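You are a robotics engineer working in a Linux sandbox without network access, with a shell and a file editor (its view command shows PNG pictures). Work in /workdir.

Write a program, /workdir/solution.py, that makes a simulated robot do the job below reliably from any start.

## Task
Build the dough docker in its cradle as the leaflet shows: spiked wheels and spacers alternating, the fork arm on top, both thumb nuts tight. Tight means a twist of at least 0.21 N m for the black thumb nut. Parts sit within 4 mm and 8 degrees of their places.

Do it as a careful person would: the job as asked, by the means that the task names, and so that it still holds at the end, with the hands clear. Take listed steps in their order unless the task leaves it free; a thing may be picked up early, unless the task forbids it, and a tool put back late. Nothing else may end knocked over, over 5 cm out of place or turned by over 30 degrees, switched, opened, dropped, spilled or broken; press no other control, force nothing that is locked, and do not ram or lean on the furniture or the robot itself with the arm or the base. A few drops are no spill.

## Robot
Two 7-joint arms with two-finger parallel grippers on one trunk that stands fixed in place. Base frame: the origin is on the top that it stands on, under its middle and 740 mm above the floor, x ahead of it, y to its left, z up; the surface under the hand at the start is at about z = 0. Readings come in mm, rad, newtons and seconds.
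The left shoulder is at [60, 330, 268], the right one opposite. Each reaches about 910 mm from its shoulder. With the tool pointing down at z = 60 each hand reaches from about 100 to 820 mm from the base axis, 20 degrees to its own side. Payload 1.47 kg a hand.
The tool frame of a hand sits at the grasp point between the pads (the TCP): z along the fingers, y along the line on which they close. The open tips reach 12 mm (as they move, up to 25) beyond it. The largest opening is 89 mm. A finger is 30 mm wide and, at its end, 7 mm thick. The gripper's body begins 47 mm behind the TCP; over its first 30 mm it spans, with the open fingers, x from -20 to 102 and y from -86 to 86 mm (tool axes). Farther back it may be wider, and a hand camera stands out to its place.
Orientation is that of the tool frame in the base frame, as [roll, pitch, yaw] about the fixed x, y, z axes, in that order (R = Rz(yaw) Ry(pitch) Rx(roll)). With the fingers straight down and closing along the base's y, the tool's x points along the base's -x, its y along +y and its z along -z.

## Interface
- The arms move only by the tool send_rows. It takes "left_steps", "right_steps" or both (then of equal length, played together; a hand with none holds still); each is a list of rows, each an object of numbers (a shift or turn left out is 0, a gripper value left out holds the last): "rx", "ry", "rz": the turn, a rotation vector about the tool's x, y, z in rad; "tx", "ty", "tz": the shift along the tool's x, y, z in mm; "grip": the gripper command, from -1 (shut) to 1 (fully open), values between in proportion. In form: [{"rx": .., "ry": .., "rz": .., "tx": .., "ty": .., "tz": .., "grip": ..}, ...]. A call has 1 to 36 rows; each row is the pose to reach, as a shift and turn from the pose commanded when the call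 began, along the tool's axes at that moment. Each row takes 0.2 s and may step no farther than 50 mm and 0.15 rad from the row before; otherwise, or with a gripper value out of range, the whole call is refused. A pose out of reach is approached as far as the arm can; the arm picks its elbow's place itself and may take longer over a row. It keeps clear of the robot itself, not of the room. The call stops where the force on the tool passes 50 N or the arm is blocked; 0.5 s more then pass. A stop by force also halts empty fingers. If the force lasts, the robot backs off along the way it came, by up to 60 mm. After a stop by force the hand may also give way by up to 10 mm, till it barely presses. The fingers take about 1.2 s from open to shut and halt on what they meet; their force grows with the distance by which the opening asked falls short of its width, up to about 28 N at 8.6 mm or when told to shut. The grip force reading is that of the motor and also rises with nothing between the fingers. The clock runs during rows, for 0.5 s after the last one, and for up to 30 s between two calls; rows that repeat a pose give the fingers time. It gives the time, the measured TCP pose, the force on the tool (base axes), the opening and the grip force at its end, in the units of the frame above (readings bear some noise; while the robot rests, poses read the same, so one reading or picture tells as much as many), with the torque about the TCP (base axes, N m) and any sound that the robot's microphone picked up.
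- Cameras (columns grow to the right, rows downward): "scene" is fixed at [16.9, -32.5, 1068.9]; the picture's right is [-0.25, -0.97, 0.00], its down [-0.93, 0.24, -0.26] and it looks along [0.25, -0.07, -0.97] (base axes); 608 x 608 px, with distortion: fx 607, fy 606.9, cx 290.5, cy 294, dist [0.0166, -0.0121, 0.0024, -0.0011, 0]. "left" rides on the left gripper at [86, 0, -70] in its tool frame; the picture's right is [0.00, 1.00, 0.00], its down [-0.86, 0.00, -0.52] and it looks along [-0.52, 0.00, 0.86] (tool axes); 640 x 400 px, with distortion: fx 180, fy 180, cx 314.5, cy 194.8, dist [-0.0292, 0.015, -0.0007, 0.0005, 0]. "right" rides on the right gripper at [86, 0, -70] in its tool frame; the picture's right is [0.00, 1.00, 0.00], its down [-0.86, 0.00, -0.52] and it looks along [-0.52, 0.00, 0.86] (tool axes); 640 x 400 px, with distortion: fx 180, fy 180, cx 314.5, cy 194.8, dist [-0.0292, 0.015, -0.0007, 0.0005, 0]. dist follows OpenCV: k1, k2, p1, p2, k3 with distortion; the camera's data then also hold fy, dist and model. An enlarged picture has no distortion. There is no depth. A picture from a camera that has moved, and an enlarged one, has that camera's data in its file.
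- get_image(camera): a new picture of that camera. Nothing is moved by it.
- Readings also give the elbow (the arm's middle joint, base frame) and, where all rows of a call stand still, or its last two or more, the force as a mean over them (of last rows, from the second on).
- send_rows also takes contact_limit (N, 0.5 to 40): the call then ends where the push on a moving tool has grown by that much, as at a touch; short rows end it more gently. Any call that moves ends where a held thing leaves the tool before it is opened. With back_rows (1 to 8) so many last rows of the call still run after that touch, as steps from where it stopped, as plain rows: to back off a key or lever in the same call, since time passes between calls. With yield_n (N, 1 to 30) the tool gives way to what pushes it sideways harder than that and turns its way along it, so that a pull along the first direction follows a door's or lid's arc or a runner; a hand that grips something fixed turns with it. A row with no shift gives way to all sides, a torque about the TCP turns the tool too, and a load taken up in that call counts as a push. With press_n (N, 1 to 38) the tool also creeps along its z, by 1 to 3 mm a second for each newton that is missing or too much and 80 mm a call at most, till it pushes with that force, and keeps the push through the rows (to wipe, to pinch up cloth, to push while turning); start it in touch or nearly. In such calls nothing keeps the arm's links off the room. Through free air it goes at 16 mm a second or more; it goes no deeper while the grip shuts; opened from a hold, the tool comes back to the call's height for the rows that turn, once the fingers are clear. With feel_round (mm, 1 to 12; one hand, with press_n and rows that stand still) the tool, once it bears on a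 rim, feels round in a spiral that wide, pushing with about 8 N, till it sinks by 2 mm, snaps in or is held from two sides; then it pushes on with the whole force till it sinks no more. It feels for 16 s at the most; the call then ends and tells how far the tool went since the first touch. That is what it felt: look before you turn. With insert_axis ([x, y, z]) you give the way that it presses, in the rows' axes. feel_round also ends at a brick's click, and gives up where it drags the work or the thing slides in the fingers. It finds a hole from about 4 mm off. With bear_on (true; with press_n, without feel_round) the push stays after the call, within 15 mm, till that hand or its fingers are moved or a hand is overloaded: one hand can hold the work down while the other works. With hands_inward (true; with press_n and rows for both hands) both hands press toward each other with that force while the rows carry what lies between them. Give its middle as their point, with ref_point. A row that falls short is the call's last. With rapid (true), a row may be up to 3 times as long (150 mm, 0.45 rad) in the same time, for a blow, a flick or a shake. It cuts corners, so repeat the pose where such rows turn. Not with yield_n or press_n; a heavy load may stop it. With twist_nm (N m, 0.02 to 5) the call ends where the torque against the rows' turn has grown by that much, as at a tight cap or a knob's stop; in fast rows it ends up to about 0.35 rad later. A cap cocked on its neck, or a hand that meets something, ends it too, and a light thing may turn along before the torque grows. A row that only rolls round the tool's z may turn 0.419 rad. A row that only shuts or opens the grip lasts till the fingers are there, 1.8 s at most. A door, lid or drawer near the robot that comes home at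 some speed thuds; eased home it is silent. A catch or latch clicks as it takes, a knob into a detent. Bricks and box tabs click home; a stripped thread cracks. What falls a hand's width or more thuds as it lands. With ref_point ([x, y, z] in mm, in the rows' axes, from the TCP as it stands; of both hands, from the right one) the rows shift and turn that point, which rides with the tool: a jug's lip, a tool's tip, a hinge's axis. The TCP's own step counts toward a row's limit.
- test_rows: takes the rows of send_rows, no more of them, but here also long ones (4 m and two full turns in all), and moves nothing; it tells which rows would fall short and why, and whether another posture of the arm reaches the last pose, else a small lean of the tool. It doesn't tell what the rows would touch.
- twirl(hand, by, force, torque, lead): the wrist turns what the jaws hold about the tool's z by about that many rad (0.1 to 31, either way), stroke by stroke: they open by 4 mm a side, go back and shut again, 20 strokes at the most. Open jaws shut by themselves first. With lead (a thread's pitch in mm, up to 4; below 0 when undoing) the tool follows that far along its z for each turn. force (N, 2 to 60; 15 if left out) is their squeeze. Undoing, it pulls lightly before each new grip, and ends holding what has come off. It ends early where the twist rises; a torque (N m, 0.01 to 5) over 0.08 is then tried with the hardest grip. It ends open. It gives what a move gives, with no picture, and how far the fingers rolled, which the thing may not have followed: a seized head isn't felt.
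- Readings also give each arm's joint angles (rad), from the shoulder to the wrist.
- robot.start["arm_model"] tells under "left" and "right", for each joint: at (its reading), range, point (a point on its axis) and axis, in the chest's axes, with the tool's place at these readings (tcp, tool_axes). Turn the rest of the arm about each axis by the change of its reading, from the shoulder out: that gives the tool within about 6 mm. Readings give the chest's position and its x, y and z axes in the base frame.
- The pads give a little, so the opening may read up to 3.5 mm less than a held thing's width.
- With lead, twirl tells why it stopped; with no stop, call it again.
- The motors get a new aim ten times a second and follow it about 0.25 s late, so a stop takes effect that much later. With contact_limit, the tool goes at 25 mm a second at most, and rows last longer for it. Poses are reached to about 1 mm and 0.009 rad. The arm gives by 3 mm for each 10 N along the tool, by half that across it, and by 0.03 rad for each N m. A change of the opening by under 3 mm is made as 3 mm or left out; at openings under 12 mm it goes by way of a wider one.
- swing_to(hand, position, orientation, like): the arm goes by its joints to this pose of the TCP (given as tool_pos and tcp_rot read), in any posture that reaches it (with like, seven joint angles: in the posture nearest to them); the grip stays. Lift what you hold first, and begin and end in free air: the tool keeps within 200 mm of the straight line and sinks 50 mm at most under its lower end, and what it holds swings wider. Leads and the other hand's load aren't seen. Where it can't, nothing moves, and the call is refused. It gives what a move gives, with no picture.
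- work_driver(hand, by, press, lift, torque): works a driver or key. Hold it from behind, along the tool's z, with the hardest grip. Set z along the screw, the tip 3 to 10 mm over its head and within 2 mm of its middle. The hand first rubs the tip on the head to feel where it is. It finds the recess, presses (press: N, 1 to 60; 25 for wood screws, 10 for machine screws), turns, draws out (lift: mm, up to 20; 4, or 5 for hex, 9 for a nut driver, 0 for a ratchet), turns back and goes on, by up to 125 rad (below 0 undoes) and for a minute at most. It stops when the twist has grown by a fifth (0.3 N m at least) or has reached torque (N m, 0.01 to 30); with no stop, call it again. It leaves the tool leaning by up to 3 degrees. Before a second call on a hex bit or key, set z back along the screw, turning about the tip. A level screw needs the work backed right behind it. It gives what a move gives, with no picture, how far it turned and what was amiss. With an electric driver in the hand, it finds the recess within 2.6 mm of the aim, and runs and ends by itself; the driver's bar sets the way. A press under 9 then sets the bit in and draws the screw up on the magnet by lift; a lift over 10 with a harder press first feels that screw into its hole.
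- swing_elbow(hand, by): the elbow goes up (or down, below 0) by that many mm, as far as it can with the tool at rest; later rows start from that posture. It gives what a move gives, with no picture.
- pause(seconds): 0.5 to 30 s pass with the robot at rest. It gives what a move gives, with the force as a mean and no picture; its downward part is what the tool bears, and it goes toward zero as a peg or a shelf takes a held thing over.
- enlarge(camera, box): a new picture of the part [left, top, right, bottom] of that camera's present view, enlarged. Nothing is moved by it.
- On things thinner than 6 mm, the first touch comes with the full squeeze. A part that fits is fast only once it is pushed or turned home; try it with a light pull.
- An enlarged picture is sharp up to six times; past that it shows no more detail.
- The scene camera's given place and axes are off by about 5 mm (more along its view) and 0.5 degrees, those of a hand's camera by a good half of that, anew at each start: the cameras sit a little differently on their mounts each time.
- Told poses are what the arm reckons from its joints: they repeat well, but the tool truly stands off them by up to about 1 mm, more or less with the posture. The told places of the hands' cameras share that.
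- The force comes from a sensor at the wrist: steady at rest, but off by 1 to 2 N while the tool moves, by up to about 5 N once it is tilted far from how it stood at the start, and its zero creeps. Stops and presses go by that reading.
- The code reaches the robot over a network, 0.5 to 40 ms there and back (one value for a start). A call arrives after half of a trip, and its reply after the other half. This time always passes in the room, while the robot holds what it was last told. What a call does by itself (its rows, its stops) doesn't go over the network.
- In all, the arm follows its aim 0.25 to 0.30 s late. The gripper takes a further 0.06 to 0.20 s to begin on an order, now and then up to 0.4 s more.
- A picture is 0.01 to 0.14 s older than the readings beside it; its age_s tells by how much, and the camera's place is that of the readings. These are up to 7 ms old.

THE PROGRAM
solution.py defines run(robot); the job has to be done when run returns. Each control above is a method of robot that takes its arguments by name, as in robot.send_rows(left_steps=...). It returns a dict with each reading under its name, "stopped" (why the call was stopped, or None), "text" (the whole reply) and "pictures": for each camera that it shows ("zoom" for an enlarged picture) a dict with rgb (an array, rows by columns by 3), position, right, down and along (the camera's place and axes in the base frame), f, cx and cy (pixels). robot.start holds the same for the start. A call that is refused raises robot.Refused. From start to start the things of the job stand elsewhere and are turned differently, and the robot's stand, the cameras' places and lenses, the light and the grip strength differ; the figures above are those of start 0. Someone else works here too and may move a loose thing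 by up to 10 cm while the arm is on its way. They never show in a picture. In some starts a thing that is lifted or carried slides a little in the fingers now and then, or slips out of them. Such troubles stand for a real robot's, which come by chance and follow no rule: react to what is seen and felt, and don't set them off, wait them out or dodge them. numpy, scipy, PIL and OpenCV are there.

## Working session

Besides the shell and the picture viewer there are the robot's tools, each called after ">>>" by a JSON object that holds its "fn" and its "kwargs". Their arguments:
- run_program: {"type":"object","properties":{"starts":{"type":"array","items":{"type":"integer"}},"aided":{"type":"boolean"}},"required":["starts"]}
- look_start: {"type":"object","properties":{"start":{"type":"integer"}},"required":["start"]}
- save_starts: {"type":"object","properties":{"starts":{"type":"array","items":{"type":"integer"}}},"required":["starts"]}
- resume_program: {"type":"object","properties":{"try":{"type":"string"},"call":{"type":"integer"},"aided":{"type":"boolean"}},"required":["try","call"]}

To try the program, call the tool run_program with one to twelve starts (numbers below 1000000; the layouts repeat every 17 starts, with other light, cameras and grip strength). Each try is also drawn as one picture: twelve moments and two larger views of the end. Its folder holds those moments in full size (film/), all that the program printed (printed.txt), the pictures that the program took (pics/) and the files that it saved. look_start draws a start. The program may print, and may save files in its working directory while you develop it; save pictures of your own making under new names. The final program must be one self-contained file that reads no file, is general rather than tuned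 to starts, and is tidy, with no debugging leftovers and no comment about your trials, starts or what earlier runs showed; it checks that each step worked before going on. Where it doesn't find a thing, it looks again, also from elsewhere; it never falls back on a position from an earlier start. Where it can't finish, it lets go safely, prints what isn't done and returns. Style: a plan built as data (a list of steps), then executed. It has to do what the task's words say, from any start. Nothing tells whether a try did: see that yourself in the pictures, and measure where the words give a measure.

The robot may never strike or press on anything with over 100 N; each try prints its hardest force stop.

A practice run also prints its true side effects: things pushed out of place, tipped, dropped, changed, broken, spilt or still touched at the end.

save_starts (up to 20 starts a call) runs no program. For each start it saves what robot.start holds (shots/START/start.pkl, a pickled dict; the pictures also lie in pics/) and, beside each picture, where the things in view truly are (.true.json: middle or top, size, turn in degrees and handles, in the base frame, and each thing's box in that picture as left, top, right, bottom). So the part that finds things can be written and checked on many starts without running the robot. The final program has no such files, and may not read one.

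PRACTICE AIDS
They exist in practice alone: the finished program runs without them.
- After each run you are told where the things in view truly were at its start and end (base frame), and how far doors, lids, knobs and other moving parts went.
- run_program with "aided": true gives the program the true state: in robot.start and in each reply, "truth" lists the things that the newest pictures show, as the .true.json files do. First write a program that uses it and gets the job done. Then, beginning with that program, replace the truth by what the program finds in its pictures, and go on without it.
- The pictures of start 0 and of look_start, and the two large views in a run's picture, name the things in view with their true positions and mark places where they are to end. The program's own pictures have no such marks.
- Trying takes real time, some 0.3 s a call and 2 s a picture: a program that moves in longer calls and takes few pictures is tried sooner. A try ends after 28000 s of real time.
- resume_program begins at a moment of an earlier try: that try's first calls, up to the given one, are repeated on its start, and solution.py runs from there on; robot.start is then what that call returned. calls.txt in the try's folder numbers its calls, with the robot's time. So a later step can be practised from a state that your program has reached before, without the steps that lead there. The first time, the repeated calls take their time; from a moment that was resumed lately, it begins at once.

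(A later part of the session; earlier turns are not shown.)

```bash
cd /workdir && cat src/e_fit.py; cat t74.py; cat e9.py; cat drop.py
```

```text
# ---------------------------------------------------------------- fitting shapes to pictures

# How far a pose may be off: along and about the thing's own x, y and z.
LYING = np.array([8, 8, 1.5, 0.01, 0.01, 0.2])
ANYHOW = np.array([8, 8, 8, 0.3, 0.3, 0.2])
SETTLED = np.array([3, 3, 0.4, 0.01, 0.01, 0.1])
SEATED = np.array([1.5, 1.5, 0.4, 0.01, 0.01, 0.1])
HELD = np.array([3, 3, 3, 0.08, 0.08, 0.08])
BOARD_PLAY = np.array([15, 15, 0, 0, 0, 0.03])
CAMERA_PLAY = np.array([3, 3, 5, 0.006, 0.006, 0.006])

# The support that earns a closer look, that confirms a known thing, that counts as seen, as clearly seen,
# and that leaves no doubt.
HINT, FAIR, SURE, CLEAR, PLAIN = 0.4, 0.5, 0.58, 0.72, 0.8
FLAT = (0,)


def fit(shape, frame, views, spread, reach=3.0, camera_spread=np.zeros(6)):
    """Draws a shape onto the edges within reach in the views. With a camera spread it also moves
    their cameras, all by the same step. Returns the shape's pose and that step."""
    scale = np.r_[spread, camera_spread]
    moved, mend = np.zeros(12), np.eye(4)
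    for reach in np.r_[np.geomspace(reach, 0.6, 2 + round(2 * math.log2(reach / 0.6))), 0.6]:
        slopes, offsets, weights, tolerances = [], [], [], []
        for view in views:
            points, across, seen = view.outline(shape, frame)
            if seen.sum() < 8:
                continue
            points, across = points[seen], across[seen]
            offset, clear = view.edges_near(points, across, reach)
            twists = []
            for origin in (frame, view.frame):
                normal = across @ origin[:3, :3]
                twists.append(np.hstack([normal, np.cross(apply(inverse(origin), points), normal)]))
            slopes.append(np.hstack([twists[0], -twists[1]]) * scale)
            offsets.append(offset)
            noise = 0.05 + 0.1 * reach + 0.5 * view.grain(frame[:3, 3])
            weights.append(clear / noise ** 2 * min(1, 25 / len(points)))
            tolerances.append(np.full(len(points), 1.5 * noise + 0.1 * reach))
        if not slopes:
            break
        slopes, offsets, weights, tolerances = map(np.concatenate, (slopes, offsets, weights, tolerances))
        step = np.zeros(12)
        for leniency in (3, 2, 1, 1):
            weighed = slopes.T * weights / (1 + ((offsets - slopes @ step) / (leniency * tolerances)) ** 2) ** 2
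            step = np.linalg.solve(weighed @ slopes + np.eye(12), weighed @ offsets - moved)
        moved += step
        own, camera = (pose(*twist) for twist in (step * scale).reshape(2, 2, 3))
        frame, mend = frame @ own, mend @ camera
        for view in views:
            view.frame = view.frame @ camera
    return frame, mend


def blueness(rgb):
    return (rgb[..., 2] - rgb[..., 0]) / (rgb[..., 2] + rgb[..., 0] + 20)


def belies_nut(frame, view):
    """Whether the colours speak against a nut in that pose: its knob is grey, and only its hub is bright."""
    facing = unit(apply(inverse(frame), view.eye))[2]
    circles = [apply(frame, ring(*circle)[:, :3]) for circle in ((5.3, math.copysign(8.4, facing)), (11.5, 2))]
    circles = [points[view.shows(points)] for points in circles]
    if min(map(len, circles)) < 6:
        return False
    inner, outer = map(view.colour, circles)
    return abs(blueness(outer)) > 0.13 or abs(facing) > 0.75 and (inner.sum() > 1.5 * outer.sum()) == (facing > 0)


def support(shape, frame, views):
    """The share of a shape's outline that lies on clear edges which run its way, from 0 to 1."""
    shares = []
    for view in views:
        points, across, seen = view.outline(shape, frame)
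        if seen.sum() >= 8:
            offset, clear = view.edges_near(points[seen], across[seen], 0.6)
            grain = view.grain(frame[:3, 3])
            close = np.mean(clear * np.exp(-(offset / (0.35 + grain)) ** 2))
            along = view.agreement(shape, frame, np.zeros((1, 3)), 0.3)[0]
            shares.append(math.sqrt(max(close * along, 0)) * (0.6 if shape is NUT and belies_nut(frame, view) else 1))
    return float(np.mean(shares)) if shares else 0.0


def likeliest(shape, guesses, shifts, views, count):
    """Tries each guessed pose at each shift, and returns the poses that agree best with the views."""
    ranked = []
    for guess in guesses:
        scores = sum(view.agreement(shape, guess, shifts, 1.0) for view in views)
        ranked.append((scores.max(), shifted(guess, shifts[scores.argmax()])))
    return [guess for _, guess in sorted(ranked, key=lambda entry: -entry[0])[:count]]


def best_fit(shape, guesses, views, spread, reach=3.0):
    """Fits a shape from each of the guessed poses; returns the best support with its pose."""
    fitted = [fit(shape, guess, views, spread, reach)[0] for guess in guesses]
    return max(((support(shape, frame, views), frame) for frame in fitted), key=lambda entry: entry[0])


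def best_match(shape, guesses, shifts, views, spread, tries=4):
    return best_fit(shape, likeliest(shape, guesses, shifts, views, tries), views, spread)


def find_in_fingers(load, tool, pads, view):
    """The support and the pose of a held part, which may have slid, swung or rolled between the pads."""
    shape = load.shape
    nudges = ((0, 0, 0), *grid((-1, 1), [0], (-1, 1)))
    best = best_fit(shape, [tool @ pose(nudge) @ load.frame for nudge in nudges], [view], HELD, 2.0)
    if best[0] > CLEAR:
        return best
    swings, rolls, pivot = math.ceil(shape.size / 8), int(shape.size // 35), apply(inverse(load.frame), pads)
    guesses = [tool @ turned_about(pads, (0, swing, 0)) @ load.frame @ turned_about(pivot, (roll, 0, 0))
               for swing in np.linspace(-0.3, 0.3, 2 * swings + 1) for roll in np.arange(-rolls, rolls + 1) * 0.04]
    slides = grid(np.arange(-12, 12.1, 1.5), [0], np.arange(-9, 9.1, 1.5)) @ tool[:3, :3].T
    rough = [fit(shape, guess, [view], HELD)[0] for guess in likeliest(shape, guesses, slides, [view], 8 + 4 * rolls)]
    slid = best_fit(shape, rough, [view], HELD, 2.0)
    return slid if slid[0] > best[0] + 0.04 else best


def level_shifts(radius):
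    steps = np.arange(-radius, radius + 0.1, 1.5)
    return grid(steps, steps, [0])


def stances(shape, spot, view, tilts, floors):
    """Poses in which a shape may rest on the view's line of sight through a spot, turned about like it."""
    yaws = (-0.09, 0, 0.09) if shape.period and tilts == FLAT else (0,)
    for tilt, yaw, floor in itertools.product(np.radians(tilts), yaws, floors):
        for bearing in np.arange(12 if 0 < tilt < 3 else 1) * math.pi / 6:
            frame = pose(turn=tilt * compass(bearing)) @ upright(0, yaw_of(spot) + yaw)
            yield shifted(frame, view.onto(spot[:3, 3], floor - shape.foot(frame)))


def fallen_frame(spot, views):
    """The support and the pose of a frame that may lie in any way. Its handle is looked for along the first
    view's line of sight through the spot's, and the rest all round that handle."""
    seen = spot @ HANDLE_MIDDLE
    sight = unit(seen[:3, 3] - views[0].eye)
    normal = unit(np.cross(sight, seen[:3, 2]))
    guesses = [shifted(turned_about(seen[:3, 3], normal * pitch) @ seen, depth * sight)
               for depth in np.arange(-36, 110, 18) for pitch in (0, -0.3, 0.3, -0.6, 0.6)]
    handle = best_fit(HANDLE, guesses, views, ANYHOW, 10.0)[1]
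    rolled = [handle @ pose(turn=(flip, 0, 0)) @ upright(0, roll) @ inverse(HANDLE_MIDDLE)
              for flip in (0, math.pi) for roll in np.arange(0, 2 * math.pi, 0.04)]
    rough = [fit(FRAME, guess, views, ANYHOW, 8.0)[0] for guess in likeliest(FRAME, rolled, level_shifts(3), views, 12)]
    return best_fit(FRAME, rough, views, ANYHOW)


def recognise(shape, spot, views, radius=7.5, flat_only=False):
    """The support and the pose of a shape near a spot, lying flat on one of its floors or else in any way."""
    def match(tilts, floors, spread, tries):
        guesses = [guess for guess in stances(shape, spot, views[0], tilts, floors)
                   if shape.has_room(guess, views[0].screens)]
        return best_match(shape, guesses or [spot], level_shifts(radius), views, spread, tries)

    flat = match(FLAT, shape.floors, LYING * (1, 1, 3, 2, 2, 1), 4)
    if flat[0] > PLAIN or flat_only or shape is CRADLE:
        return flat
    others = ([fallen_frame(spot, views)] if shape is FRAME
              else [match(shape.tilts, shape.floors, ANYHOW, 6), match(FLAT, PERCHES, ANYHOW, 3)])
    other = max(others, key=lambda entry: entry[0])
    return other if other[0] > flat[0] + 0.03 else flat


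def outline_spots(shape, view, xs, ys):
    """Poses where the picture, seen from above, has edges like those of the shape's face."""
    height = shape.floors[0] - shape.foot(np.eye(4))
    image, valid = view.from_above(xs, ys, height + shape.face)
    field = (slant_field(cv2.GaussianBlur(image, (0, 0), 0.8), 1.2) * valid[..., None]).astype(np.float32)
    edges = shape.edges[np.abs(shape.edges[:, 2] - shape.face) < 0.5]
    edges[:, :3] += np.cross(edges[:, 3:6], UP) * edges[:, 6:]
    pitch = xs[1] - xs[0]
    half = math.ceil(np.linalg.norm(edges[:, :2], axis=1).max() / pitch) + 1
    field = np.pad(field, ((half, half), (half, half), (0, 0)))
    span = min(shape.period, math.pi)
    yaws = np.linspace(0, span, max(math.ceil(span * half / 3), 1), endpoint=False)
    best, best_yaw = np.zeros(valid.shape), np.zeros(valid.shape)
    for yaw in yaws:
        turned = placed(upright(0, yaw), edges)
        pattern = np.zeros((2 * half + 1, 2 * half + 1, 2), np.float32)
        columns, rows = np.round(turned[:, :2] / pitch).astype(int).T + half
        np.add.at(pattern, (rows, columns), slant(turned[:, 3:5]) / len(edges))
        score = cv2.matchTemplate(field, pattern, cv2.TM_CCORR)
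        best_yaw[score > best] = yaw
        best = np.maximum(best, score)
    rows, columns = np.nonzero((best == ndimage.maximum_filter(best, 25)) & (best > 0.4))
    order = np.argsort(-best[rows, columns])[:shape.count + 4]
    return [upright((xs[column], ys[row], height), best_yaw[row, column] + turn)
            for row, column in zip(rows[order], columns[order]) for turn in (0, math.pi)[:1 + (shape.period > span)]]


def tint_spots(shape, view, xs, ys):
    """Poses where the picture has a patch of the shape's colour and of about its size."""
    height = 18 + HANDLE_HEIGHT if shape is FRAME else BOARD_TOP + 11
    image, valid = view.from_above(xs, ys, height)
    if shape.tint == "blue":
        mask = blueness(image) > 0.17
    else:
        red = image[..., 0].astype(np.uint8)
        mask = red < 0.72 * cv2.medianBlur(red, 71)
    mask = ndimage.binary_opening(ndimage.binary_fill_holes(mask & valid), iterations=2)
    labels, count = ndimage.label(mask)
    spots = []
    for index in range(1, count + 1):
        rows, columns = np.nonzero(labels == index)
        points = np.column_stack([xs[columns], ys[rows], np.full(len(rows), height)])
        area = len(points) * (xs[1] - xs[0]) ** 2
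        if shape is FRAME and area > 1500:
            long_way = np.linalg.eigh(np.cov(points[:, :2].T))[1][:, 1]
            for turn in (0, math.pi):
                yaw = math.atan2(long_way[1], long_way[0]) + turn
                spots.append(upright(points.mean(0), yaw) @ pose(-HANDLE_MIDDLE[:3, 3]))
        elif shape is not FRAME and 120 < area < 2000:
            spots.append(pose(points.mean(0)))
    return spots


def spots(shape, view, area):
    """Poses worth trying for a shape in the part of the picture that shows an area."""
    xs, ys = (np.arange(values.min(), values.max(), 1.2) for values in area.T[:2])
    return ((outline_spots(shape, view, xs, ys) if shape.face is not None else [])
            + (tint_spots(shape, view, xs, ys) if shape.tint else []))


def board_pose(views):
    """The board-sized rectangle that holds the most brown: its share of brown and its pose."""
    pitch = 5.0
    xs, ys, offsets = np.arange(0, 800, pitch), np.arange(-1000, 1000, pitch), np.arange(-550, 551, pitch)
    brown = np.zeros((len(ys), len(xs)), np.float32)
    for view in views:
        image, valid = view.from_above(xs, ys, BOARD_TOP)
        if valid.any():
            redness = (image[..., 0] - image[..., 1]) / (image[..., 0] + image[..., 1] + 10)
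            redness -= np.percentile(redness[valid], 30)
            least = np.clip(np.percentile(redness[valid], 93) / 2, 0.012, 0.03)
            brown[valid & (cv2.blur(redness, (3, 3)) > least) & (ndimage.maximum_filter(redness, 9) < 0.17)] = 1
    options = []
    for yaw in np.radians(np.arange(-30, 31, 1.5)):
        outside = BOARD.solids[0].at(upright(0, yaw)).distance(grid(offsets, offsets, [-1]))
        pattern = (2.0 * (outside < 0) - (outside < 40)).reshape(len(offsets), -1).T
        share = cv2.filter2D(brown, -1, pattern / (outside < 0).sum(), borderType=cv2.BORDER_CONSTANT)
        row, column = np.unravel_index(share.argmax(), share.shape)
        options.append((share.max(), upright((xs[column], ys[row], BOARD_TOP), yaw)))
    share, frame = max(options, key=lambda option: option[0])
    return share, fit(BOARD, frame, views, BOARD_PLAY, reach=25)[0]


# fallen frames: fit quality in the EXAMINE views
from t70 import *
import sys
cases=[]
for run,st in ((44,164),(44,158),(34,12),(34,13),(34,3),(34,4),(34,9),(34,8)):
    lines=open(f'runs/{run:03d}_start{st}/trace.txt').read().split('\n'); pics=[]; k=0; seen=False
    D=load(run,st); M=mends(run,st)
    for l in lines:
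        if 'slipped out' in l: seen=True
        if ' enlarge ' in l: pics.append(int(l[1:].split()[0]))
        if seen and l.startswith('EXAMINE frame') and k<4:
            v=[float(x) for x in re.findall(r'-?\d+\.?\d*(?:e-?\d+)?',l)]
            if 70<v[5]<110:
                k+=1; views=[V(D,n,M[D['pics'][n]['cam']]) for n in pics[-2:]]
                for w in views: w.rgb=w.rgb.astype(np.float32)
                cases.append((run,st,pics[-2:],v,views))
pickle.dump(cases,open('fallen.pkl','wb')); print([(c[1],c[2],c[3][0]) for c in cases])

# ======== dev fixture: lets go of the load in mid-carry
_DROP = dict(left=0, rng=None)
_travel, _insert, _accomplish = Pilot.travel, Fitter.insert, Fitter.accomplish
def _dropping_travel(self, arm, joints, target, way_out=UP):
    if not (arm.load and _DROP.pop('now', 0)):
        return _travel(self, arm, joints, target, way_out)
    rng = _DROP['rng']; u = float(np.clip(rng.uniform(-0.15, 1.15), 0, 1)); self.park(self.other(arm))
    with contextlib.suppress(NoWay):
        if u > 0.02: self.swing(arm, arm.joints + u * (joints - arm.joints))
    way = arm.kinematics.forward(arm.joints + 0.02 * (joints - arm.joints))[0][:3, 3] - arm.tool[:3, 3]
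    way = unit(way * (1, 1, 0) + 1e-6) if u < 1 else compass(heading_of(arm.tool) + math.pi)
    speed = rng.uniform(3, 28)
    if not arm.can_reach(shifted(arm.aim, way * speed * 4)): speed = 0
    step = (way * speed) @ arm.aim[:3, :3]; shape = arm.load.shape; arm.load = None
    say('DROP', shape.name, 'u %.2f speed %.0f' % (u, speed * 5), arm.tool[:3, 3])
    arm.send([dict(tx=step[0] * k, ty=step[1] * k, tz=step[2] * k, **({'grip': 1.0} if k > 1 else {})) for k in (1, 2, 3, 4)], None)
    arm.send([{'grip': -1.0}], None)
    raise Trouble(f"the {shape.name} slipped out of the fingers (dev)")
def _dropping_insert(self, arm, step):
    if _DROP['left'] > 0:
        _DROP['left'] -= 1; _DROP['now'] = 1
    try: return _insert(self, arm, step)
    finally: _DROP.pop('now', 0)
def _dropping_accomplish(self, step):
    if _DROP['rng'] is None:
        _DROP['rng'] = np.random.default_rng(int(self.bench.arms[0].lens['rgb'].astype(np.int64).sum()) + SEED)
    _DROP['left'] = DROPS.get(step.shape.name, 0)
    return _accomplish(self, step)
Pilot.travel, Fitter.insert, Fitter.accomplish = _dropping_travel, _dropping_insert, _dropping_accomplish
SEED = 0; DROPS = {'frame': 1}; ATTEMPTS = 4
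_plan = make_plan
def make_plan(): return _plan()[:1]

# ======== dev fixture: lets go of the load in mid-carry
_DROP = dict(left=0, rng=None)
_travel, _insert, _accomplish = Pilot.travel, Fitter.insert, Fitter.accomplish
def _dropping_travel(self, arm, joints, target, way_out=UP):
    if not (arm.load and _DROP.pop('now', 0)):
        return _travel(self, arm, joints, target, way_out)
    rng = _DROP['rng']; u = float(np.clip(rng.uniform(-0.15, 1.15), 0, 1)); self.park(self.other(arm))
    with contextlib.suppress(NoWay):
        if u > 0.02: self.swing(arm, arm.joints + u * (joints - arm.joints))
    way = arm.kinematics.forward(arm.joints + 0.02 * (joints - arm.joints))[0][:3, 3] - arm.tool[:3, 3]
    way = unit(way * (1, 1, 0) + 1e-6) if u < 1 else compass(heading_of(arm.tool) + math.pi)
    speed = rng.uniform(3, 28)
    if not arm.can_reach(shifted(arm.aim, way * speed * 4)): speed = 0
    step = (way * speed) @ arm.aim[:3, :3]; shape = arm.load.shape; arm.load = None
    say('DROP', shape.name, 'u %.2f speed %.0f' % (u, speed * 5), arm.tool[:3, 3])
    arm.send([dict(tx=step[0] * k, ty=step[1] * k, tz=step[2] * k, **({'grip': 1.0} if k > 1 else {})) for k in (1, 2, 3, 4)], None)
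    arm.send([{'grip': -1.0}], None)
    raise Trouble(f"the {shape.name} slipped out of the fingers (dev)")
def _dropping_insert(self, arm, step):
    if _DROP['left'] > 0:
        _DROP['left'] -= 1; _DROP['now'] = 1
    try: return _insert(self, arm, step)
    finally: _DROP.pop('now', 0)
def _dropping_accomplish(self, step):
    if _DROP['rng'] is None:
        _DROP['rng'] = np.random.default_rng(int(self.bench.arms[0].lens['rgb'].astype(np.int64).sum()) + SEED)
    _DROP['left'] = DROPS.get(step.shape.name, 0)
    return _accomplish(self, step)
Pilot.travel, Fitter.insert, Fitter.accomplish = _dropping_travel, _dropping_insert, _dropping_accomplish
```

```bash
cd /workdir && cat src/i_fitter.py src/j_plan.py
```

```text
# ---------------------------------------------------------------- handling the parts

ATTEMPTS = 12
TIGHTENING = 0.3        # N m, comfortably over the 0.21 asked for
THREAD_PITCH = 1.0
DRAG = 45.0             # how far a hemmed-in part is dragged
STROKE = 2.5            # how far the wrist turns a nut in one go
LEANS = np.radians(np.arange(-180, 180, 15))
STEEPEST = -0.55        # the tool's z points at least this much downward in a grasp
LAYING_LEANS = (-0.7, 0.85)
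BY_POST = [Grip(14.0, bite, (-25, 0, 98), side * math.pi / 2, lean)     # to pick a fallen frame up
           for lean, bite in ((0.3, 3), (-0.8, 0), (0.8, 0), (1.0, 3), (-1.0, 3), (1.2, 6), (-1.2, 6), (1.2, 3),
                              (-1.2, 3), (-1.35, 5), (1.45, 7), (1.45, 4)) for side in (1, -1)]
PAD_SHIFTS = grid(sorted(np.arange(-12, 12.1, 1.5), key=abs), [0], np.arange(8, -0.6, -0.5))
# Where a part is tried on its guide, along the tool's x and y. The camera looks along x, the less certain way.
TAPS = ((-0.2, 0), (0.6, 0), (-1.0, 0), (-0.2, 0), (-0.2, 0.8), (-0.2, -0.8), (1.4, 0), (-1.8, 0),
        (0.6, 0.9), (-1.0, -0.9), (0.6, -0.9), (-1.0, 0.9), (2.2, 0), (-2.6, 0), (0, 1.7), (0, -1.7))
ASIDES = (0, 0.8, -0.8, 0, 1.5, -1.5, 0.4, -0.4, 2.2, -2.2)     # where the frame is tried, across its pocket


@dataclass(eq=False)
class Step:
    """One part to be fitted."""
    words: str
    shape: Shape
    host: Shape
    seat: np.ndarray        # the part's final pose in the host's axes
    guide_top: float        # the height, on the host, of the pocket's rim or of the stud's tip
    thread: float = 0.0     # how far above its seat it comes to rest before it is screwed down
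    dip: float = 0.0        # the tilt with which it goes in toe first

    @property
    def entry(self):
        """The height above the seat at which the part hangs just clear of its guide."""
        return self.guide_top + 12 - self.shape.foot(self.seat)

    @property
    def toe_down(self):
        return turned_about(HEEL, (0, -self.dip, 0))

    def release(self, load):
        """The height above the seat at which the stud would come too near the gripper's body,
        or the finger tips would meet what lies under the part."""
        tool = self.seat @ inverse(load.frame)
        tips = apply(tool, tip_reach(load.width) * UP)
        return max(self.guide_top - 40 - tool[2, 3], self.shape.foot(self.seat) - tips[2], 0.0)

    def at(self, host, seat, height):
        return host.frame @ pose((0, 0, height)) @ seat


def righted(thing):
    """The same pose of a part with its better side up: square on its floor if it lies flat, and else,
    if the part is round, with its y axis level."""
    shape, frame = thing.shape, thing.frame
    if shape.reversible and frame[2, 2] < 0:
        frame = frame @ pose(turn=(math.pi, 0, 0))
    flat = upright(thing.position, yaw_of(frame))
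    if tilt_of(frame) < min(0.04, 2 / shape.size) and abs(shape.gap(flat)) < 3:
        return shifted(flat, -shape.gap(flat) * UP)
    return frame if shape.period else frame @ upright(0, math.atan2(frame[2, 1], frame[2, 0]))


class Fitter:
    """Picks the parts up and fits them."""

    def __init__(self, bench, pilot, scout):
        self.bench, self.pilot, self.scout = bench, pilot, scout
        self.failed = []        # tool poses at which a pick came to nothing
        self.offered = None     # the arm that has held this step's part over its guide, and the seat
        self.unscrewed = 0.0    # how far this step's nut still has to go down

    # ---- planning

    def awkwardness(self, arm, tool):
        """Low where the last joint stands near its middle."""
        inward = arm.kinematics.shoulder - tool[:3, 3]
        return abs(wrap(heading_of(tool) - math.atan2(inward[1], inward[0])))

    def way_in(self, arm, step, load):
        """For a load in the hand: the seat, the route to it and a posture from which to sight it, or None."""
        host, grasp = self.bench.the(step.host), inverse(load.frame)
        release, spared = step.release(load), self.bench.all_of(step.shape)

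        def cost(seat):
            beside_post = abs(abs(heading_of(seat @ grasp)) - 2.3)
            return beside_post + 0.3 * self.awkwardness(arm, host.frame @ seat @ grasp)

        for seat in sorted((step.seat @ upright(0, turn) for turn in step.shape.turns), key=cost):
            goal = step.at(host, seat, release) @ grasp
            route = self.pilot.route(arm, goal, load, TIGHT, step.entry - release, spared)
            dipped = step.at(host, seat, release) @ step.toe_down @ grasp
            if route is None or arm.kinematics.trace(route.joints, route.top, dipped, 0.06) is None:
                continue
            for aside in (0.55, -0.55):
                lookout = shifted(route.top, 85 * compass(heading_of(route.top) + aside))
                joints = arm.kinematics.trace(route.joints, route.top, lookout, 0.08)
                if joints is not None and is_clear(apply(lookout, arm.cloud), self.pilot.obstacles(arm, *spared), 8):
                    return seat, route, lookout, joints
        return None

    def way_to(self, arm, thing, grasps, spare):
        """The route to the first of the grasps, each a tool pose on the thing and a width, that can be taken."""
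        for grasp, width in grasps:
            goal = thing.frame @ grasp
            if goal[2, 2] < STEEPEST and all(np.linalg.norm(twist_between(other, goal) * ((1,), (30,))) > 6
                                             for other in self.failed):
                route = self.pilot.route(arm, goal, Thing(thing.shape, inverse(grasp), width), spare, spared=[thing])
                if route:
                    return route
        return None

    def square_grasps(self, arm, thing, grip):
        """The ways to take a part in a grip from which it can be fitted, the handiest first."""
        grasps = [(grip.tool(turn), grip.width) for turn in thing.shape.turns]
        return sorted(grasps, key=lambda grasp: self.awkwardness(arm, thing.frame @ grasp[0]))

    def tips_fit(self, thing, width, spare, tool, shifts):
        """For which shifts of the tool the fingers' ends, open or shut to a width, keep clear of all but a thing."""
        tips = np.vstack([hand_cloud(width + play, spare) for play in (0, JAW_PLAY[spare])])
        points = apply(tool, tips[tips[:, 2] > tip_reach(width) - 14] + shifts[:, None])
        near = [solid for solid in self.bench.obstacles(thing) if solid.distance(thing.position) < 70]
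        return np.all([solid.distance(points).min(1) > 0.35 for solid in near], axis=0)

    def leaning_grasps(self, arm, thing, spare):
        """Grasps across a part's usual width, first those from which it can best be laid down flat."""
        if thing.shape is FRAME:
            return [(grip.tool(), grip.width) for grip in BY_POST]
        grip, options = thing.shape.grips[0], []
        contacts = grid((-grip.spread, grip.spread), [0], np.linspace(-4, 4, 9))
        for turn, lean in itertools.product(thing.shape.turns, LEANS):
            grasp = replace(grip, bite=0.0, lean=lean).tool(turn)
            tool = thing.frame @ grasp
            if tool[2, 2] < STEEPEST and abs(tool[2, 1]) < 0.5:
                along, _, behind = (PAD_SHIFTS[:, None] + apply(pose(turn=(0, -lean, 0)), contacts)).T
                depths = np.clip(np.minimum(behind, FINGER_HALF_WIDTH - np.abs(along)), 0, 8).reshape(2, 9, -1)
                depths = depths.mean(1).min(0) * self.tips_fit(thing, grip.width, spare, tool, PAD_SHIFTS)
                left_over = abs(lean - np.clip(lean, *LAYING_LEANS))
                if depths.max() > 1:
                    cost = (10 * left_over + abs(lean) + 3 * abs(tool[2, 1]) + 3 / depths.max()
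                            + 0.2 * self.awkwardness(arm, tool))
                    options.append((cost, grasp @ pose(PAD_SHIFTS[depths.argmax()]), grip.width))
        return [option[1:] for option in sorted(options, key=lambda option: option[0])]

    def free_bearings(self, arm, thing):
        """The directions in which a part can be dragged, first those that lead to the most room."""
        bench, hull = self.bench, thing.hull + 2 * UP
        obstacles = self.pilot.obstacles(arm, thing)
        bearings = [bearing for bearing in yaw_of(bench.board) + np.arange(24) * math.pi / 12
                    if is_clear(np.vstack(np.linspace(hull, hull + DRAG * compass(bearing), 8)[1:]), obstacles, -1.5)]
        return sorted(bearings, key=lambda bearing: -bench.room_above(thing.position + DRAG * compass(bearing), thing))

    def dragging_poses(self, arm, thing, bearing):
        """Tool poses with a corner of the shut fingers in the hole of a flat ring, or else just behind the part."""
        shape, track, options = thing.shape, upright(thing.position, bearing), []
        hooked, rear = thing.lies_flat and shape is not FORK, apply(inverse(track), thing.hull)[:, 0].min()
        offsets = (grid((0, 2, 4), (0, 2, -2), [-shape.foot(np.eye(4))]) if hooked
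                   else grid(rear - np.arange(15), (0, 2, -2, 4, -4), (1, 3, 5)))
        places, costs = apply(track, offsets), np.abs(offsets) @ (0.5, 1, 1)
        outward = math.atan2(*(thing.position - arm.kinematics.shoulder)[1::-1])
        corners = grid((-FINGER_HALF_WIDTH, FINGER_HALF_WIDTH), (-7, 7), [tip_reach(0)])
        for toward, lean, turn, side in itertools.product(outward + np.array([0, -0.3, 0.3, -1.3, 1.3, -2.5, 2.5]),
                                                          (0.5, 0.7), (0.7, 2.4, 1.1, 2.0, 1.85), (1, -1)):
            tool = pose(turn=lean * compass(toward + math.pi / 2)) @ tool_pose(0, toward + side * turn)
            shifts = (places - min(apply(tool, corners), key=lambda corner: corner[2])) @ tool[:3, :3]
            points = apply(inverse(tool), thing.hull) - shifts[:, None]
            gaps = np.min([solid.distance(points).min(1) for solid in hand_solids(0)], axis=0)
            fitting = self.tips_fit(thing, 0, BARE, tool, shifts) & (hooked | (gaps > 0.8))
            if fitting.any():
                options.append((costs[fitting].min(), tool @ pose(shifts[fitting][costs[fitting].argmin()])))
        return [tool for _, tool in sorted(options, key=lambda option: option[0])]

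    def way_to_drag(self, arm, thing):
        """A route to where the shut fingers can drag a part, and the shift by which to drag it; or None."""
        obstacles = self.pilot.obstacles(arm, thing)
        options = ((bearing, self.dragging_poses(arm, thing, bearing)) for bearing in self.free_bearings(arm, thing))
        for bearing, tools in itertools.islice((option for option in options if option[1]), 4):
            for tool in tools:
                end, load = shifted(tool, DRAG * compass(bearing)), Thing(thing.shape, inverse(tool) @ thing.frame, 0.1)
                if is_clear(apply(end, hand_cloud(0, BARE)), obstacles):
                    route = self.pilot.route(arm, tool, load, BARE, spared=[thing])
                    if route and arm.kinematics.trace(route.joints, route.top, end, 0.04) is not None:
                        return route, DRAG * compass(bearing)
        return None

    def way_to_stand(self, arm, load, taker):
        """A route on which to stand the frame on a free spot of the board where the taker can take it, or None."""
        bench, crowd = self.bench, self.bench.holders + self.bench.screens()
        stances = [bench.board @ upright((x, y, 0), yaw) @ pose((-50, 0, 0)) @ TIPPED for x, y, yaw in grid(
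            np.arange(-80, 81, 20), np.arange(-360, 361, 30), np.arange(12) * math.pi / 6)]

        def cost(stance):
            wrist = apply(stance @ inverse(load.frame), (0, 0, -247))
            return (abs(level_distance(wrist, arm.kinematics.shoulder) - 380)
                    + abs(level_distance(stance[:3, 3], taker.kinematics.shoulder) - 450))

        for stance in sorted(stances, key=cost):
            standing = Thing(FRAME, stance)
            if is_clear(standing.hull, crowd, 15):
                route = self.pilot.route(arm, stance @ inverse(load.frame), load, TIGHT)
                if route and self.way_to(taker, standing, [(grip.tool(), grip.width) for grip in FRAME.grips], TIGHT):
                    return route
        return None

    def way_down(self, arm, load, taker):
        """A route on which to lay a load on a free spot of the board within the taker's easy reach, or None."""
        bench, shape = self.bench, load.shape
        spots = apply(bench.board, grid(np.arange(-120, 121, 20), np.arange(-400, 401, 20), [0]))
        room = bench.room_above(spots)
        for hand in (arm, taker):
            distance = np.linalg.norm((spots - hand.kinematics.shoulder)[:, :2], axis=1)
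            room[(distance < 270) | (distance > 610)] = 0
        costs = np.linalg.norm(spots - arm.tool[:3, 3], axis=1) / 5 - np.minimum(room - shape.size, 55)
        axis = load.frame[:3, 2]
        lean = np.clip(math.atan2(axis[0], -axis[2]), *LAYING_LEANS)
        cloud = np.vstack([hand_cloud(round(load.width)), load.hull])
        for index in [index for index in np.argsort(costs) if room[index] > shape.size + 15][:40]:
            tools = [tool_pose(spots[index], heading, lean) for heading in np.arange(12) * math.pi / 6]
            for tool in sorted(tools, key=lambda tool: self.awkwardness(arm, tool)):
                tool = shifted(tool, spots[index] - (tool @ load.frame)[:3, 3])
                tool = shifted(tool, (BOARD_TOP + 1 - apply(tool, cloud)[:, 2].min()) * UP)
                route = self.pilot.route(arm, tool, load, TIGHT)
                if route:
                    return route
        return None

    # ---- moving

    def settle(self, arm, goal, short=3.0):
        """Goes gently down to a goal; a touch a little short of it is good enough."""
        if arm.line(goal, 2.5, contact_limit=5.0) and np.linalg.norm(goal[:3, 3] - arm.tool[:3, 3]) > short:
            raise Trouble(f"the {arm.name} hand met something on its way down")

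    def pick(self, arm, thing, route):
        shape, grasp, width = thing.shape, inverse(route.load.frame), route.load.width
        say('PICK', arm.name, shape.name, thing.position, 'heading %.0f tilt %.0f' % (math.degrees(heading_of(route.goal)), 180 - math.degrees(tilt_of(route.goal))), inverse(grasp)[:3, 3], width)
        self.failed.append(route.goal)
        self.pilot.travel(arm, route.joints, route.top, route.way_out)
        arm.open_to(route.opening)
        views = [self.scout.look(arm, thing)]
        self.scout.follow(thing, views)
        arm.glide(shifted(thing.frame @ grasp, route.rise * UP + 20 * route.way_out))
        views.append(self.scout.look(arm, thing))
        self.scout.follow(thing, views)
        goal = thing.frame @ grasp
        arm.glide(shifted(goal, route.rise * UP))
        self.bench.things.remove(thing)
        self.settle(arm, goal)
        arm.send([{"grip": -1.0}], None)
        shut = arm.opening
        if abs(shut - width) > 3:
< truncated lines 252-277 >
...ath.degrees(yaw_of(resting)), route.joints)
        self.pilot.travel(arm, route.joints, route.top, route.way_out)
        if is_frame:        # it swings in the fingers as it is turned up
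            resting = shifted(resting, -4 * UP)
            with contextlib.suppress(Trouble):
                self.measure_load(arm, arm.look(apply(arm.tool, load.hull)))
        arm.glide(shifted(resting, route.rise * UP) @ inverse(load.frame))
        self.settle(arm, resting @ inverse(load.frame), short=15.0)
        arm.open_to(route.opening)
        resting = arm.tool @ load.frame
        if is_frame:
            arm.glide(shifted(arm.aim, 85 * resting[:3, 2]))
        return resting

    def restage(self, arm, taker):
        """Lays what the hand holds down and looks how it came to lie."""
        shape, self.offered = arm.load.shape, None
        guess = self.lay_down(arm, taker)
        self.scout.note(shape, *self.scout.examine(shape, guess))
        self.scout.search_near(guess[:3, 3])

    def fetch(self, step):
        """Gets a part squarely into a hand that can fit it, first moving the part if it lies awkwardly."""
        shape = step.shape
        for _ in range(5):
            arms = sorted(self.bench.arms, key=lambda arm: arm.parked)
            takers = [(arm, grip) for grip in shape.grips for arm in arms
                      if self.way_in(arm, step, Thing(shape, inverse(grip.tool()), grip.width))]
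            if not takers:
                raise Trouble(f"neither hand can reach the {shape.name}'s place")
            self.bench.the(shape)
            host = self.bench.the(step.host)
            parts = sorted(self.bench.all_of(shape), key=lambda part: level_distance(part.position, host.position))
            for part in parts:
                part.frame = righted(part)
            for spare, part, (arm, grip) in itertools.product((ROOMY, TIGHT), parts, takers):
                route = self.way_to(arm, part, self.square_grasps(arm, part, grip), spare)
                if route:
                    self.pick(arm, part, route)
                    return arm
            self.move_aside(parts, takers[0][0])
        raise Trouble(f"the {shape.name} will not lie so that it can be taken")

    def move_aside(self, parts, taker):
        """Moves one of the parts to a free spot, taking it in whatever way it can be taken."""
        options = [(part, arm) for part in parts for arm in sorted(
            self.bench.arms, key=lambda arm: level_distance(arm.kinematics.shoulder, part.position))]
        for spare, (part, arm) in itertools.product((TIGHT, SNUG), options):
            route = self.way_to(arm, part, self.leaning_grasps(arm, part, spare), spare)
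            if route:
                self.pick(arm, part, route)
                return self.restage(arm, taker)
        for part, arm in options:
            way = part.shape is not FRAME and self.way_to_drag(arm, part)
            if way:
                return self.drag(arm, part, *way)
        self.failed.clear()
        self.bench.things = [thing for thing in self.bench.things if thing not in parts]
        raise Trouble(f"neither hand can get hold of the {parts[0].shape.name}")

    @staticmethod
    def measure_load(arm, view):
        """Measures anew how the part sits in the fingers."""
        load, tool = arm.load, arm.tool
        score, frame = find_in_fingers(load, tool, (tip_reach(load.width) - 5) * UP, view)
        say('held', round(score, 2), (inverse(tool) @ frame)[:3, 3], 'by', (inverse(tool) @ frame - load.frame)[:3, 3], np.degrees(tool[:3, :3].T @ turn_of(frame @ inverse(tool @ load.frame))))
        if score < FAIR:
            raise Trouble(f"the {load.shape.name} cannot be made out in the fingers")
        load.frame = inverse(tool) @ frame

    def sight(self, arm, host, views):
        """Measures anew, from one picture, where the host stands and how the part sits in the fingers."""
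        held = Thing(arm.load.shape, arm.tool @ arm.load.frame)
        underside = held.hull[held.hull[:, 2] < held.hull[:, 2].min() + 12]
        guides = host.hull[np.linalg.norm((host.hull - underside.mean(0)) * (1, 1, 2), axis=1) < 95]
        view = self.scout.look(arm, host, np.vstack([underside, guides]), 6.0)
        self.scout.follow(host, views + [view.behind(held.solids)])
        self.measure_load(arm, view)

    def insert(self, arm, step):
        """Lowers the part in the hand onto its guide and lets go."""
        host, load = self.bench.the(step.host), arm.load
        way = self.way_in(arm, step, load)
        if way is None:
            self.restage(arm, arm)
            raise Trouble(f"the {step.shape.name} could not be fitted the way it was held")
        seat, route, lookout, joints = way
        self.pilot.travel(arm, joints, lookout)
        views = [self.scout.look(arm, host).behind(Thing(load.shape, arm.tool @ load.frame).solids)]
        self.scout.follow(host, views)
        arm.line(route.top)
        arm.way_out, self.offered, self.unscrewed = route.way_out, (arm, seat), step.thread
        if step.shape is FRAME:     # a small slip moves its foot a long way
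            self.sight(arm, host, views)
        attempt, offsets = (self.slip_in, ASIDES) if step.dip else (self.slip_on, TAPS)
        for offset in offsets:
            arm.glide(step.at(host, seat, step.entry + 3) @ inverse(load.frame))
            self.sight(arm, host, views)
            if attempt(arm, step, host, seat, offset):
                arm.open_to(route.opening)
                return
        raise Trouble(f"the {step.shape.name} does not go onto its place")

    def slip_in(self, arm, step, cradle, seat, aside):
        """Tries the frame in its pocket, and tells whether it is in. The toe goes down till the heel meets the rim,
        then on to the pocket's end, where the heel drops in as well."""
        held, grasp = arm.load.frame, inverse(arm.load.frame)
        start = step.at(cradle, seat, step.entry) @ pose((2.5, aside, 0)) @ step.toe_down @ grasp
        arm.glide(start)
        slack = (start - arm.tool)[:3, :3] @ apply(held, FOOT)      # the arm leaves small turns out
        arm.glide(shifted(start, slack - 4 * UP))
        say('slack', slack)
        for move in (pose((0, 0, -20)), pose((-4, 0, 0)), pose((0, 0, -8)), inverse(step.toe_down), pose((0, 0, -12))):
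            arm.line(arm.aim @ held @ move @ grasp, 2.0, contact_limit=4.0)
            say('foot', apply(inverse(cradle.frame) @ arm.tool @ held, ((-100, 0, 0), HEEL)).ravel(), aside)
        return apply(inverse(cradle.frame) @ arm.tool @ held, FOOT)[2] < 0.6 * POCKET_DEPTH

    def slip_on(self, arm, step, host, seat, offset):
        """Tries a part on its stud; tells whether it got far enough down to be let go."""
        grasp, release = inverse(arm.load.frame) @ pose((*offset, 0)), step.release(arm.load)
        arm.glide(step.at(host, seat, step.entry - 4) @ grasp)
        arm.line(step.at(host, seat, release if release > 3 else step.thread - 4) @ grasp, 2.0, contact_limit=4.0)
        height = (inverse(host.frame @ seat) @ arm.tool @ arm.load.frame)[2, 3]
        say('height', round(height, 2), 'of', round(release, 1), step.thread, offset, 'at', (inverse(arm.tool) @ step.at(host, seat, height) - arm.load.frame)[:2, 3] * -1)
        if step.thread and height < step.thread - 3:
            raise Trouble("the nut does not come to rest on the stud")
        return height < release + step.thread + 2.5

    def return_to(self, arm, step):
        """Brings the open hand back over a nut that sits on its stud."""
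        host = self.bench.the(step.host)
        nut = Thing(step.shape, step.at(host, step.seat, self.unscrewed))
        route = self.way_to(arm, nut, self.square_grasps(arm, nut, step.shape.grips[0]), TIGHT)
        if route is None:
            raise NoWay(f"the {arm.name} hand cannot get back to the nut")
        self.pilot.travel(arm, route.joints, route.top)
        arm.open_to(route.opening)
        self.scout.follow(host, [self.scout.look(arm, host)])

    def tighten(self, arm, step):
        """Screws a nut down until the wrist feels the tightening torque. The hand is wound back first,
        so that its strokes keep to the middle of the wrist's range and leave the elbow at rest."""
        host = self.bench.the(step.host)
        for _ in range(8):
            turn, back = heading_of(inverse(host.frame) @ arm.tool), arm.roll + STROKE / 2
            for share in (0.5, 1.0) if abs(back) > 1.5 else (1.0,):
                grasp = step.shape.grips[0].tool(turn + share * back)
                arm.glide(step.at(host, step.seat, self.unscrewed + 4) @ grasp)
            self.settle(arm, step.at(host, step.seat, self.unscrewed) @ grasp)
            stopped = arm.call("twirl", hand=arm.name, by=6 * STROKE, force=15, torque=TIGHTENING, lead=THREAD_PITCH)
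            self.unscrewed = max(self.unscrewed - THREAD_PITCH * arm.readings["fingers rolled"] / (2 * math.pi), 0.0)
            if stopped and "torque" in stopped and self.unscrewed < step.thread / 3:
                return
            if stopped:
                raise Trouble(f"the nut stopped turning before it was down: {stopped}")
        raise Trouble("the nut turns without getting tight")

    def find_on_guide(self, step, seat, views):
        """The support and the pose of a part that should sit on its seat, but may be caught above it."""
        shape, host = step.shape, self.bench.the(step.host)
        views = [view.behind(host.solids) for view in views]
        guesses = [host.frame @ seat @ upright(0, turn) for turn in ((0, -0.17, 0.17) if shape is WHEEL else (0,))]
        seated = best_fit(shape, guesses, views, SEATED, 2.0)
        caught = best_match(shape, guesses, np.arange(-3, step.entry, 1.5)[:, None] * host.frame[:3, 2], views, LYING)
        return caught if caught[0] > seated[0] + 0.08 else seated

    def check(self, arm, step, seat):
        """Sees that the part sits on its seat, and books it as built."""
        bench, shape, host = self.bench, step.shape, self.bench.the(step.host)
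        self.pilot.rise(arm)
        for take_views in (lambda: [self.scout.look(arm, host, Thing(shape, host.frame @ seat).hull, 25.0)],
                           lambda: self.scout.views_of(host)):
            score, frame = self.find_on_guide(step, seat, take_views())
            error = inverse(host.frame @ seat) @ frame
            say('CHECK', step.words, round(score, 2), error[:3, 3], np.degrees(turn_of(error)))
            if score > HINT and math.hypot(*error[:2, 3]) < 3 and -5 < error[2, 3] < 3 and tilt_of(error) < 0.1:
                if shape is FRAME:
                    bench.things.remove(host)
                    bench.things.append(Thing(FRAME, frame))
                    bench.built.append(Thing(CRADLE, inverse(frame) @ host.frame))
                else:
                    bench.built.append(Thing(shape, seat))
                return
        if score > SURE and shape in (FRAME, FORK):     # these can be taken off again
            bench.things.append(Thing(shape, frame))
        raise Trouble(f"the {shape.name} is not on its seat")

    def perform(self, step):
        """Fits a part, unless one has left the hand over the guide and lies nowhere else, and checks it."""
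        holder = next((arm for arm in self.bench.arms if arm.load), None)
        if holder or not self.offered or self.bench.missing(step.shape) <= 0:
            self.offered = None
            self.insert(holder or self.fetch(step), step)
        elif step.thread:
            self.return_to(self.offered[0], step)
        arm, seat = self.offered
        if step.thread:
            self.tighten(arm, step)
        self.check(arm, step, seat)

    def take_stock(self):
        """Takes the hand up and finds what is missing; if nothing is, what the hand holds is laid down to be
        taken afresh."""
        arm = min(self.bench.arms, key=lambda arm: arm.parked)
        self.pilot.rise(arm)
        if not self.scout.surveyed:
            self.scout.survey()
        elif any(self.bench.missing(shape) > 0 for shape in KINDS):
            self.scout.search_near(arm.tool[:3, 3])
        elif arm.load and arm.load.shape is not FRAME:
            self.restage(arm, arm)

    def accomplish(self, step):
        """Tries a step until it is done or the attempts are used up; tells whether it is done."""
        self.offered, self.failed = None, []
        for attempt in range(ATTEMPTS):
            try:
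                if attempt or not self.scout.surveyed:
                    self.take_stock()
                self.perform(step)
                return True
            except Trouble as trouble:
                print(f"Trouble with the {step.words}: {trouble}.")
        return False

    def let_go(self, arm):
        """Lays what the hand holds on a free spot, or else lowers it until something bears it."""
        with contextlib.suppress(Trouble):
            self.lay_down(arm, arm)
        if arm.load:
            arm.line(shifted(arm.aim, -apply(arm.aim, arm.cloud)[:, 2].min() * UP), 5.0, contact_limit=4.0)
            arm.open_to(arm.opening + JAW_PLAY[TIGHT])

    def withdraw(self):
        """Leaves the hands empty and clear of the work."""
        for arm in sorted(self.bench.arms, key=lambda arm: arm.parked) if self.scout.surveyed else ():
            try:
                if arm.load:
                    self.let_go(arm)
                self.pilot.park(arm)
            except Trouble as trouble:
                print(f"Trouble in withdrawing: {trouble}.")


# ---------------------------------------------------------------- the job

def make_plan():
    """The leaflet's steps in their order."""
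    plan = [Step("frame in the cradle", FRAME, CRADLE, pose(-FOOT), POCKET_DEPTH, dip=0.045)]
    height = COLLAR_TOP
    for index in range(WHEEL.count + SPACER.count):
        shape = (WHEEL, SPACER)[index % 2]
        half = -shape.foot(np.eye(4))
        plan.append(Step(f"{shape.name} {index // 2 + 1} on the axle", shape, FRAME,
                         AXLE @ pose((0, 0, height + half)), STUD_TOP))
        height += 2 * half
    plan.append(Step("fork arm on the studs", FORK, FRAME, (AXLE + POST) / 2 @ pose((0, 0, SHOULDER + 3)), STUD_TOP))
    for name, column in (("axle", AXLE), ("post", POST)):
        plan.append(Step(f"thumb nut tight on the {name}", NUT, FRAME, column @ pose((0, 0, SHOULDER + 14.4)),
                         STUD_TOP, thread=6.0))
    return plan


def run(robot):
    readings = dict(robot.start)
    bench = Bench(robot.start, [Arm(robot, readings, name) for name in ("right", "left")])
    pilot = Pilot(bench)
    fitter = Fitter(bench, pilot, Scout(robot, bench, pilot))
    plan = make_plan()
    while plan and fitter.accomplish(plan[0]):
        plan.pop(0)
    fitter.withdraw()
    print("Not done: " + "; ".join(step.words for step in plan) + "." if plan else "The dough docker is built.")
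```

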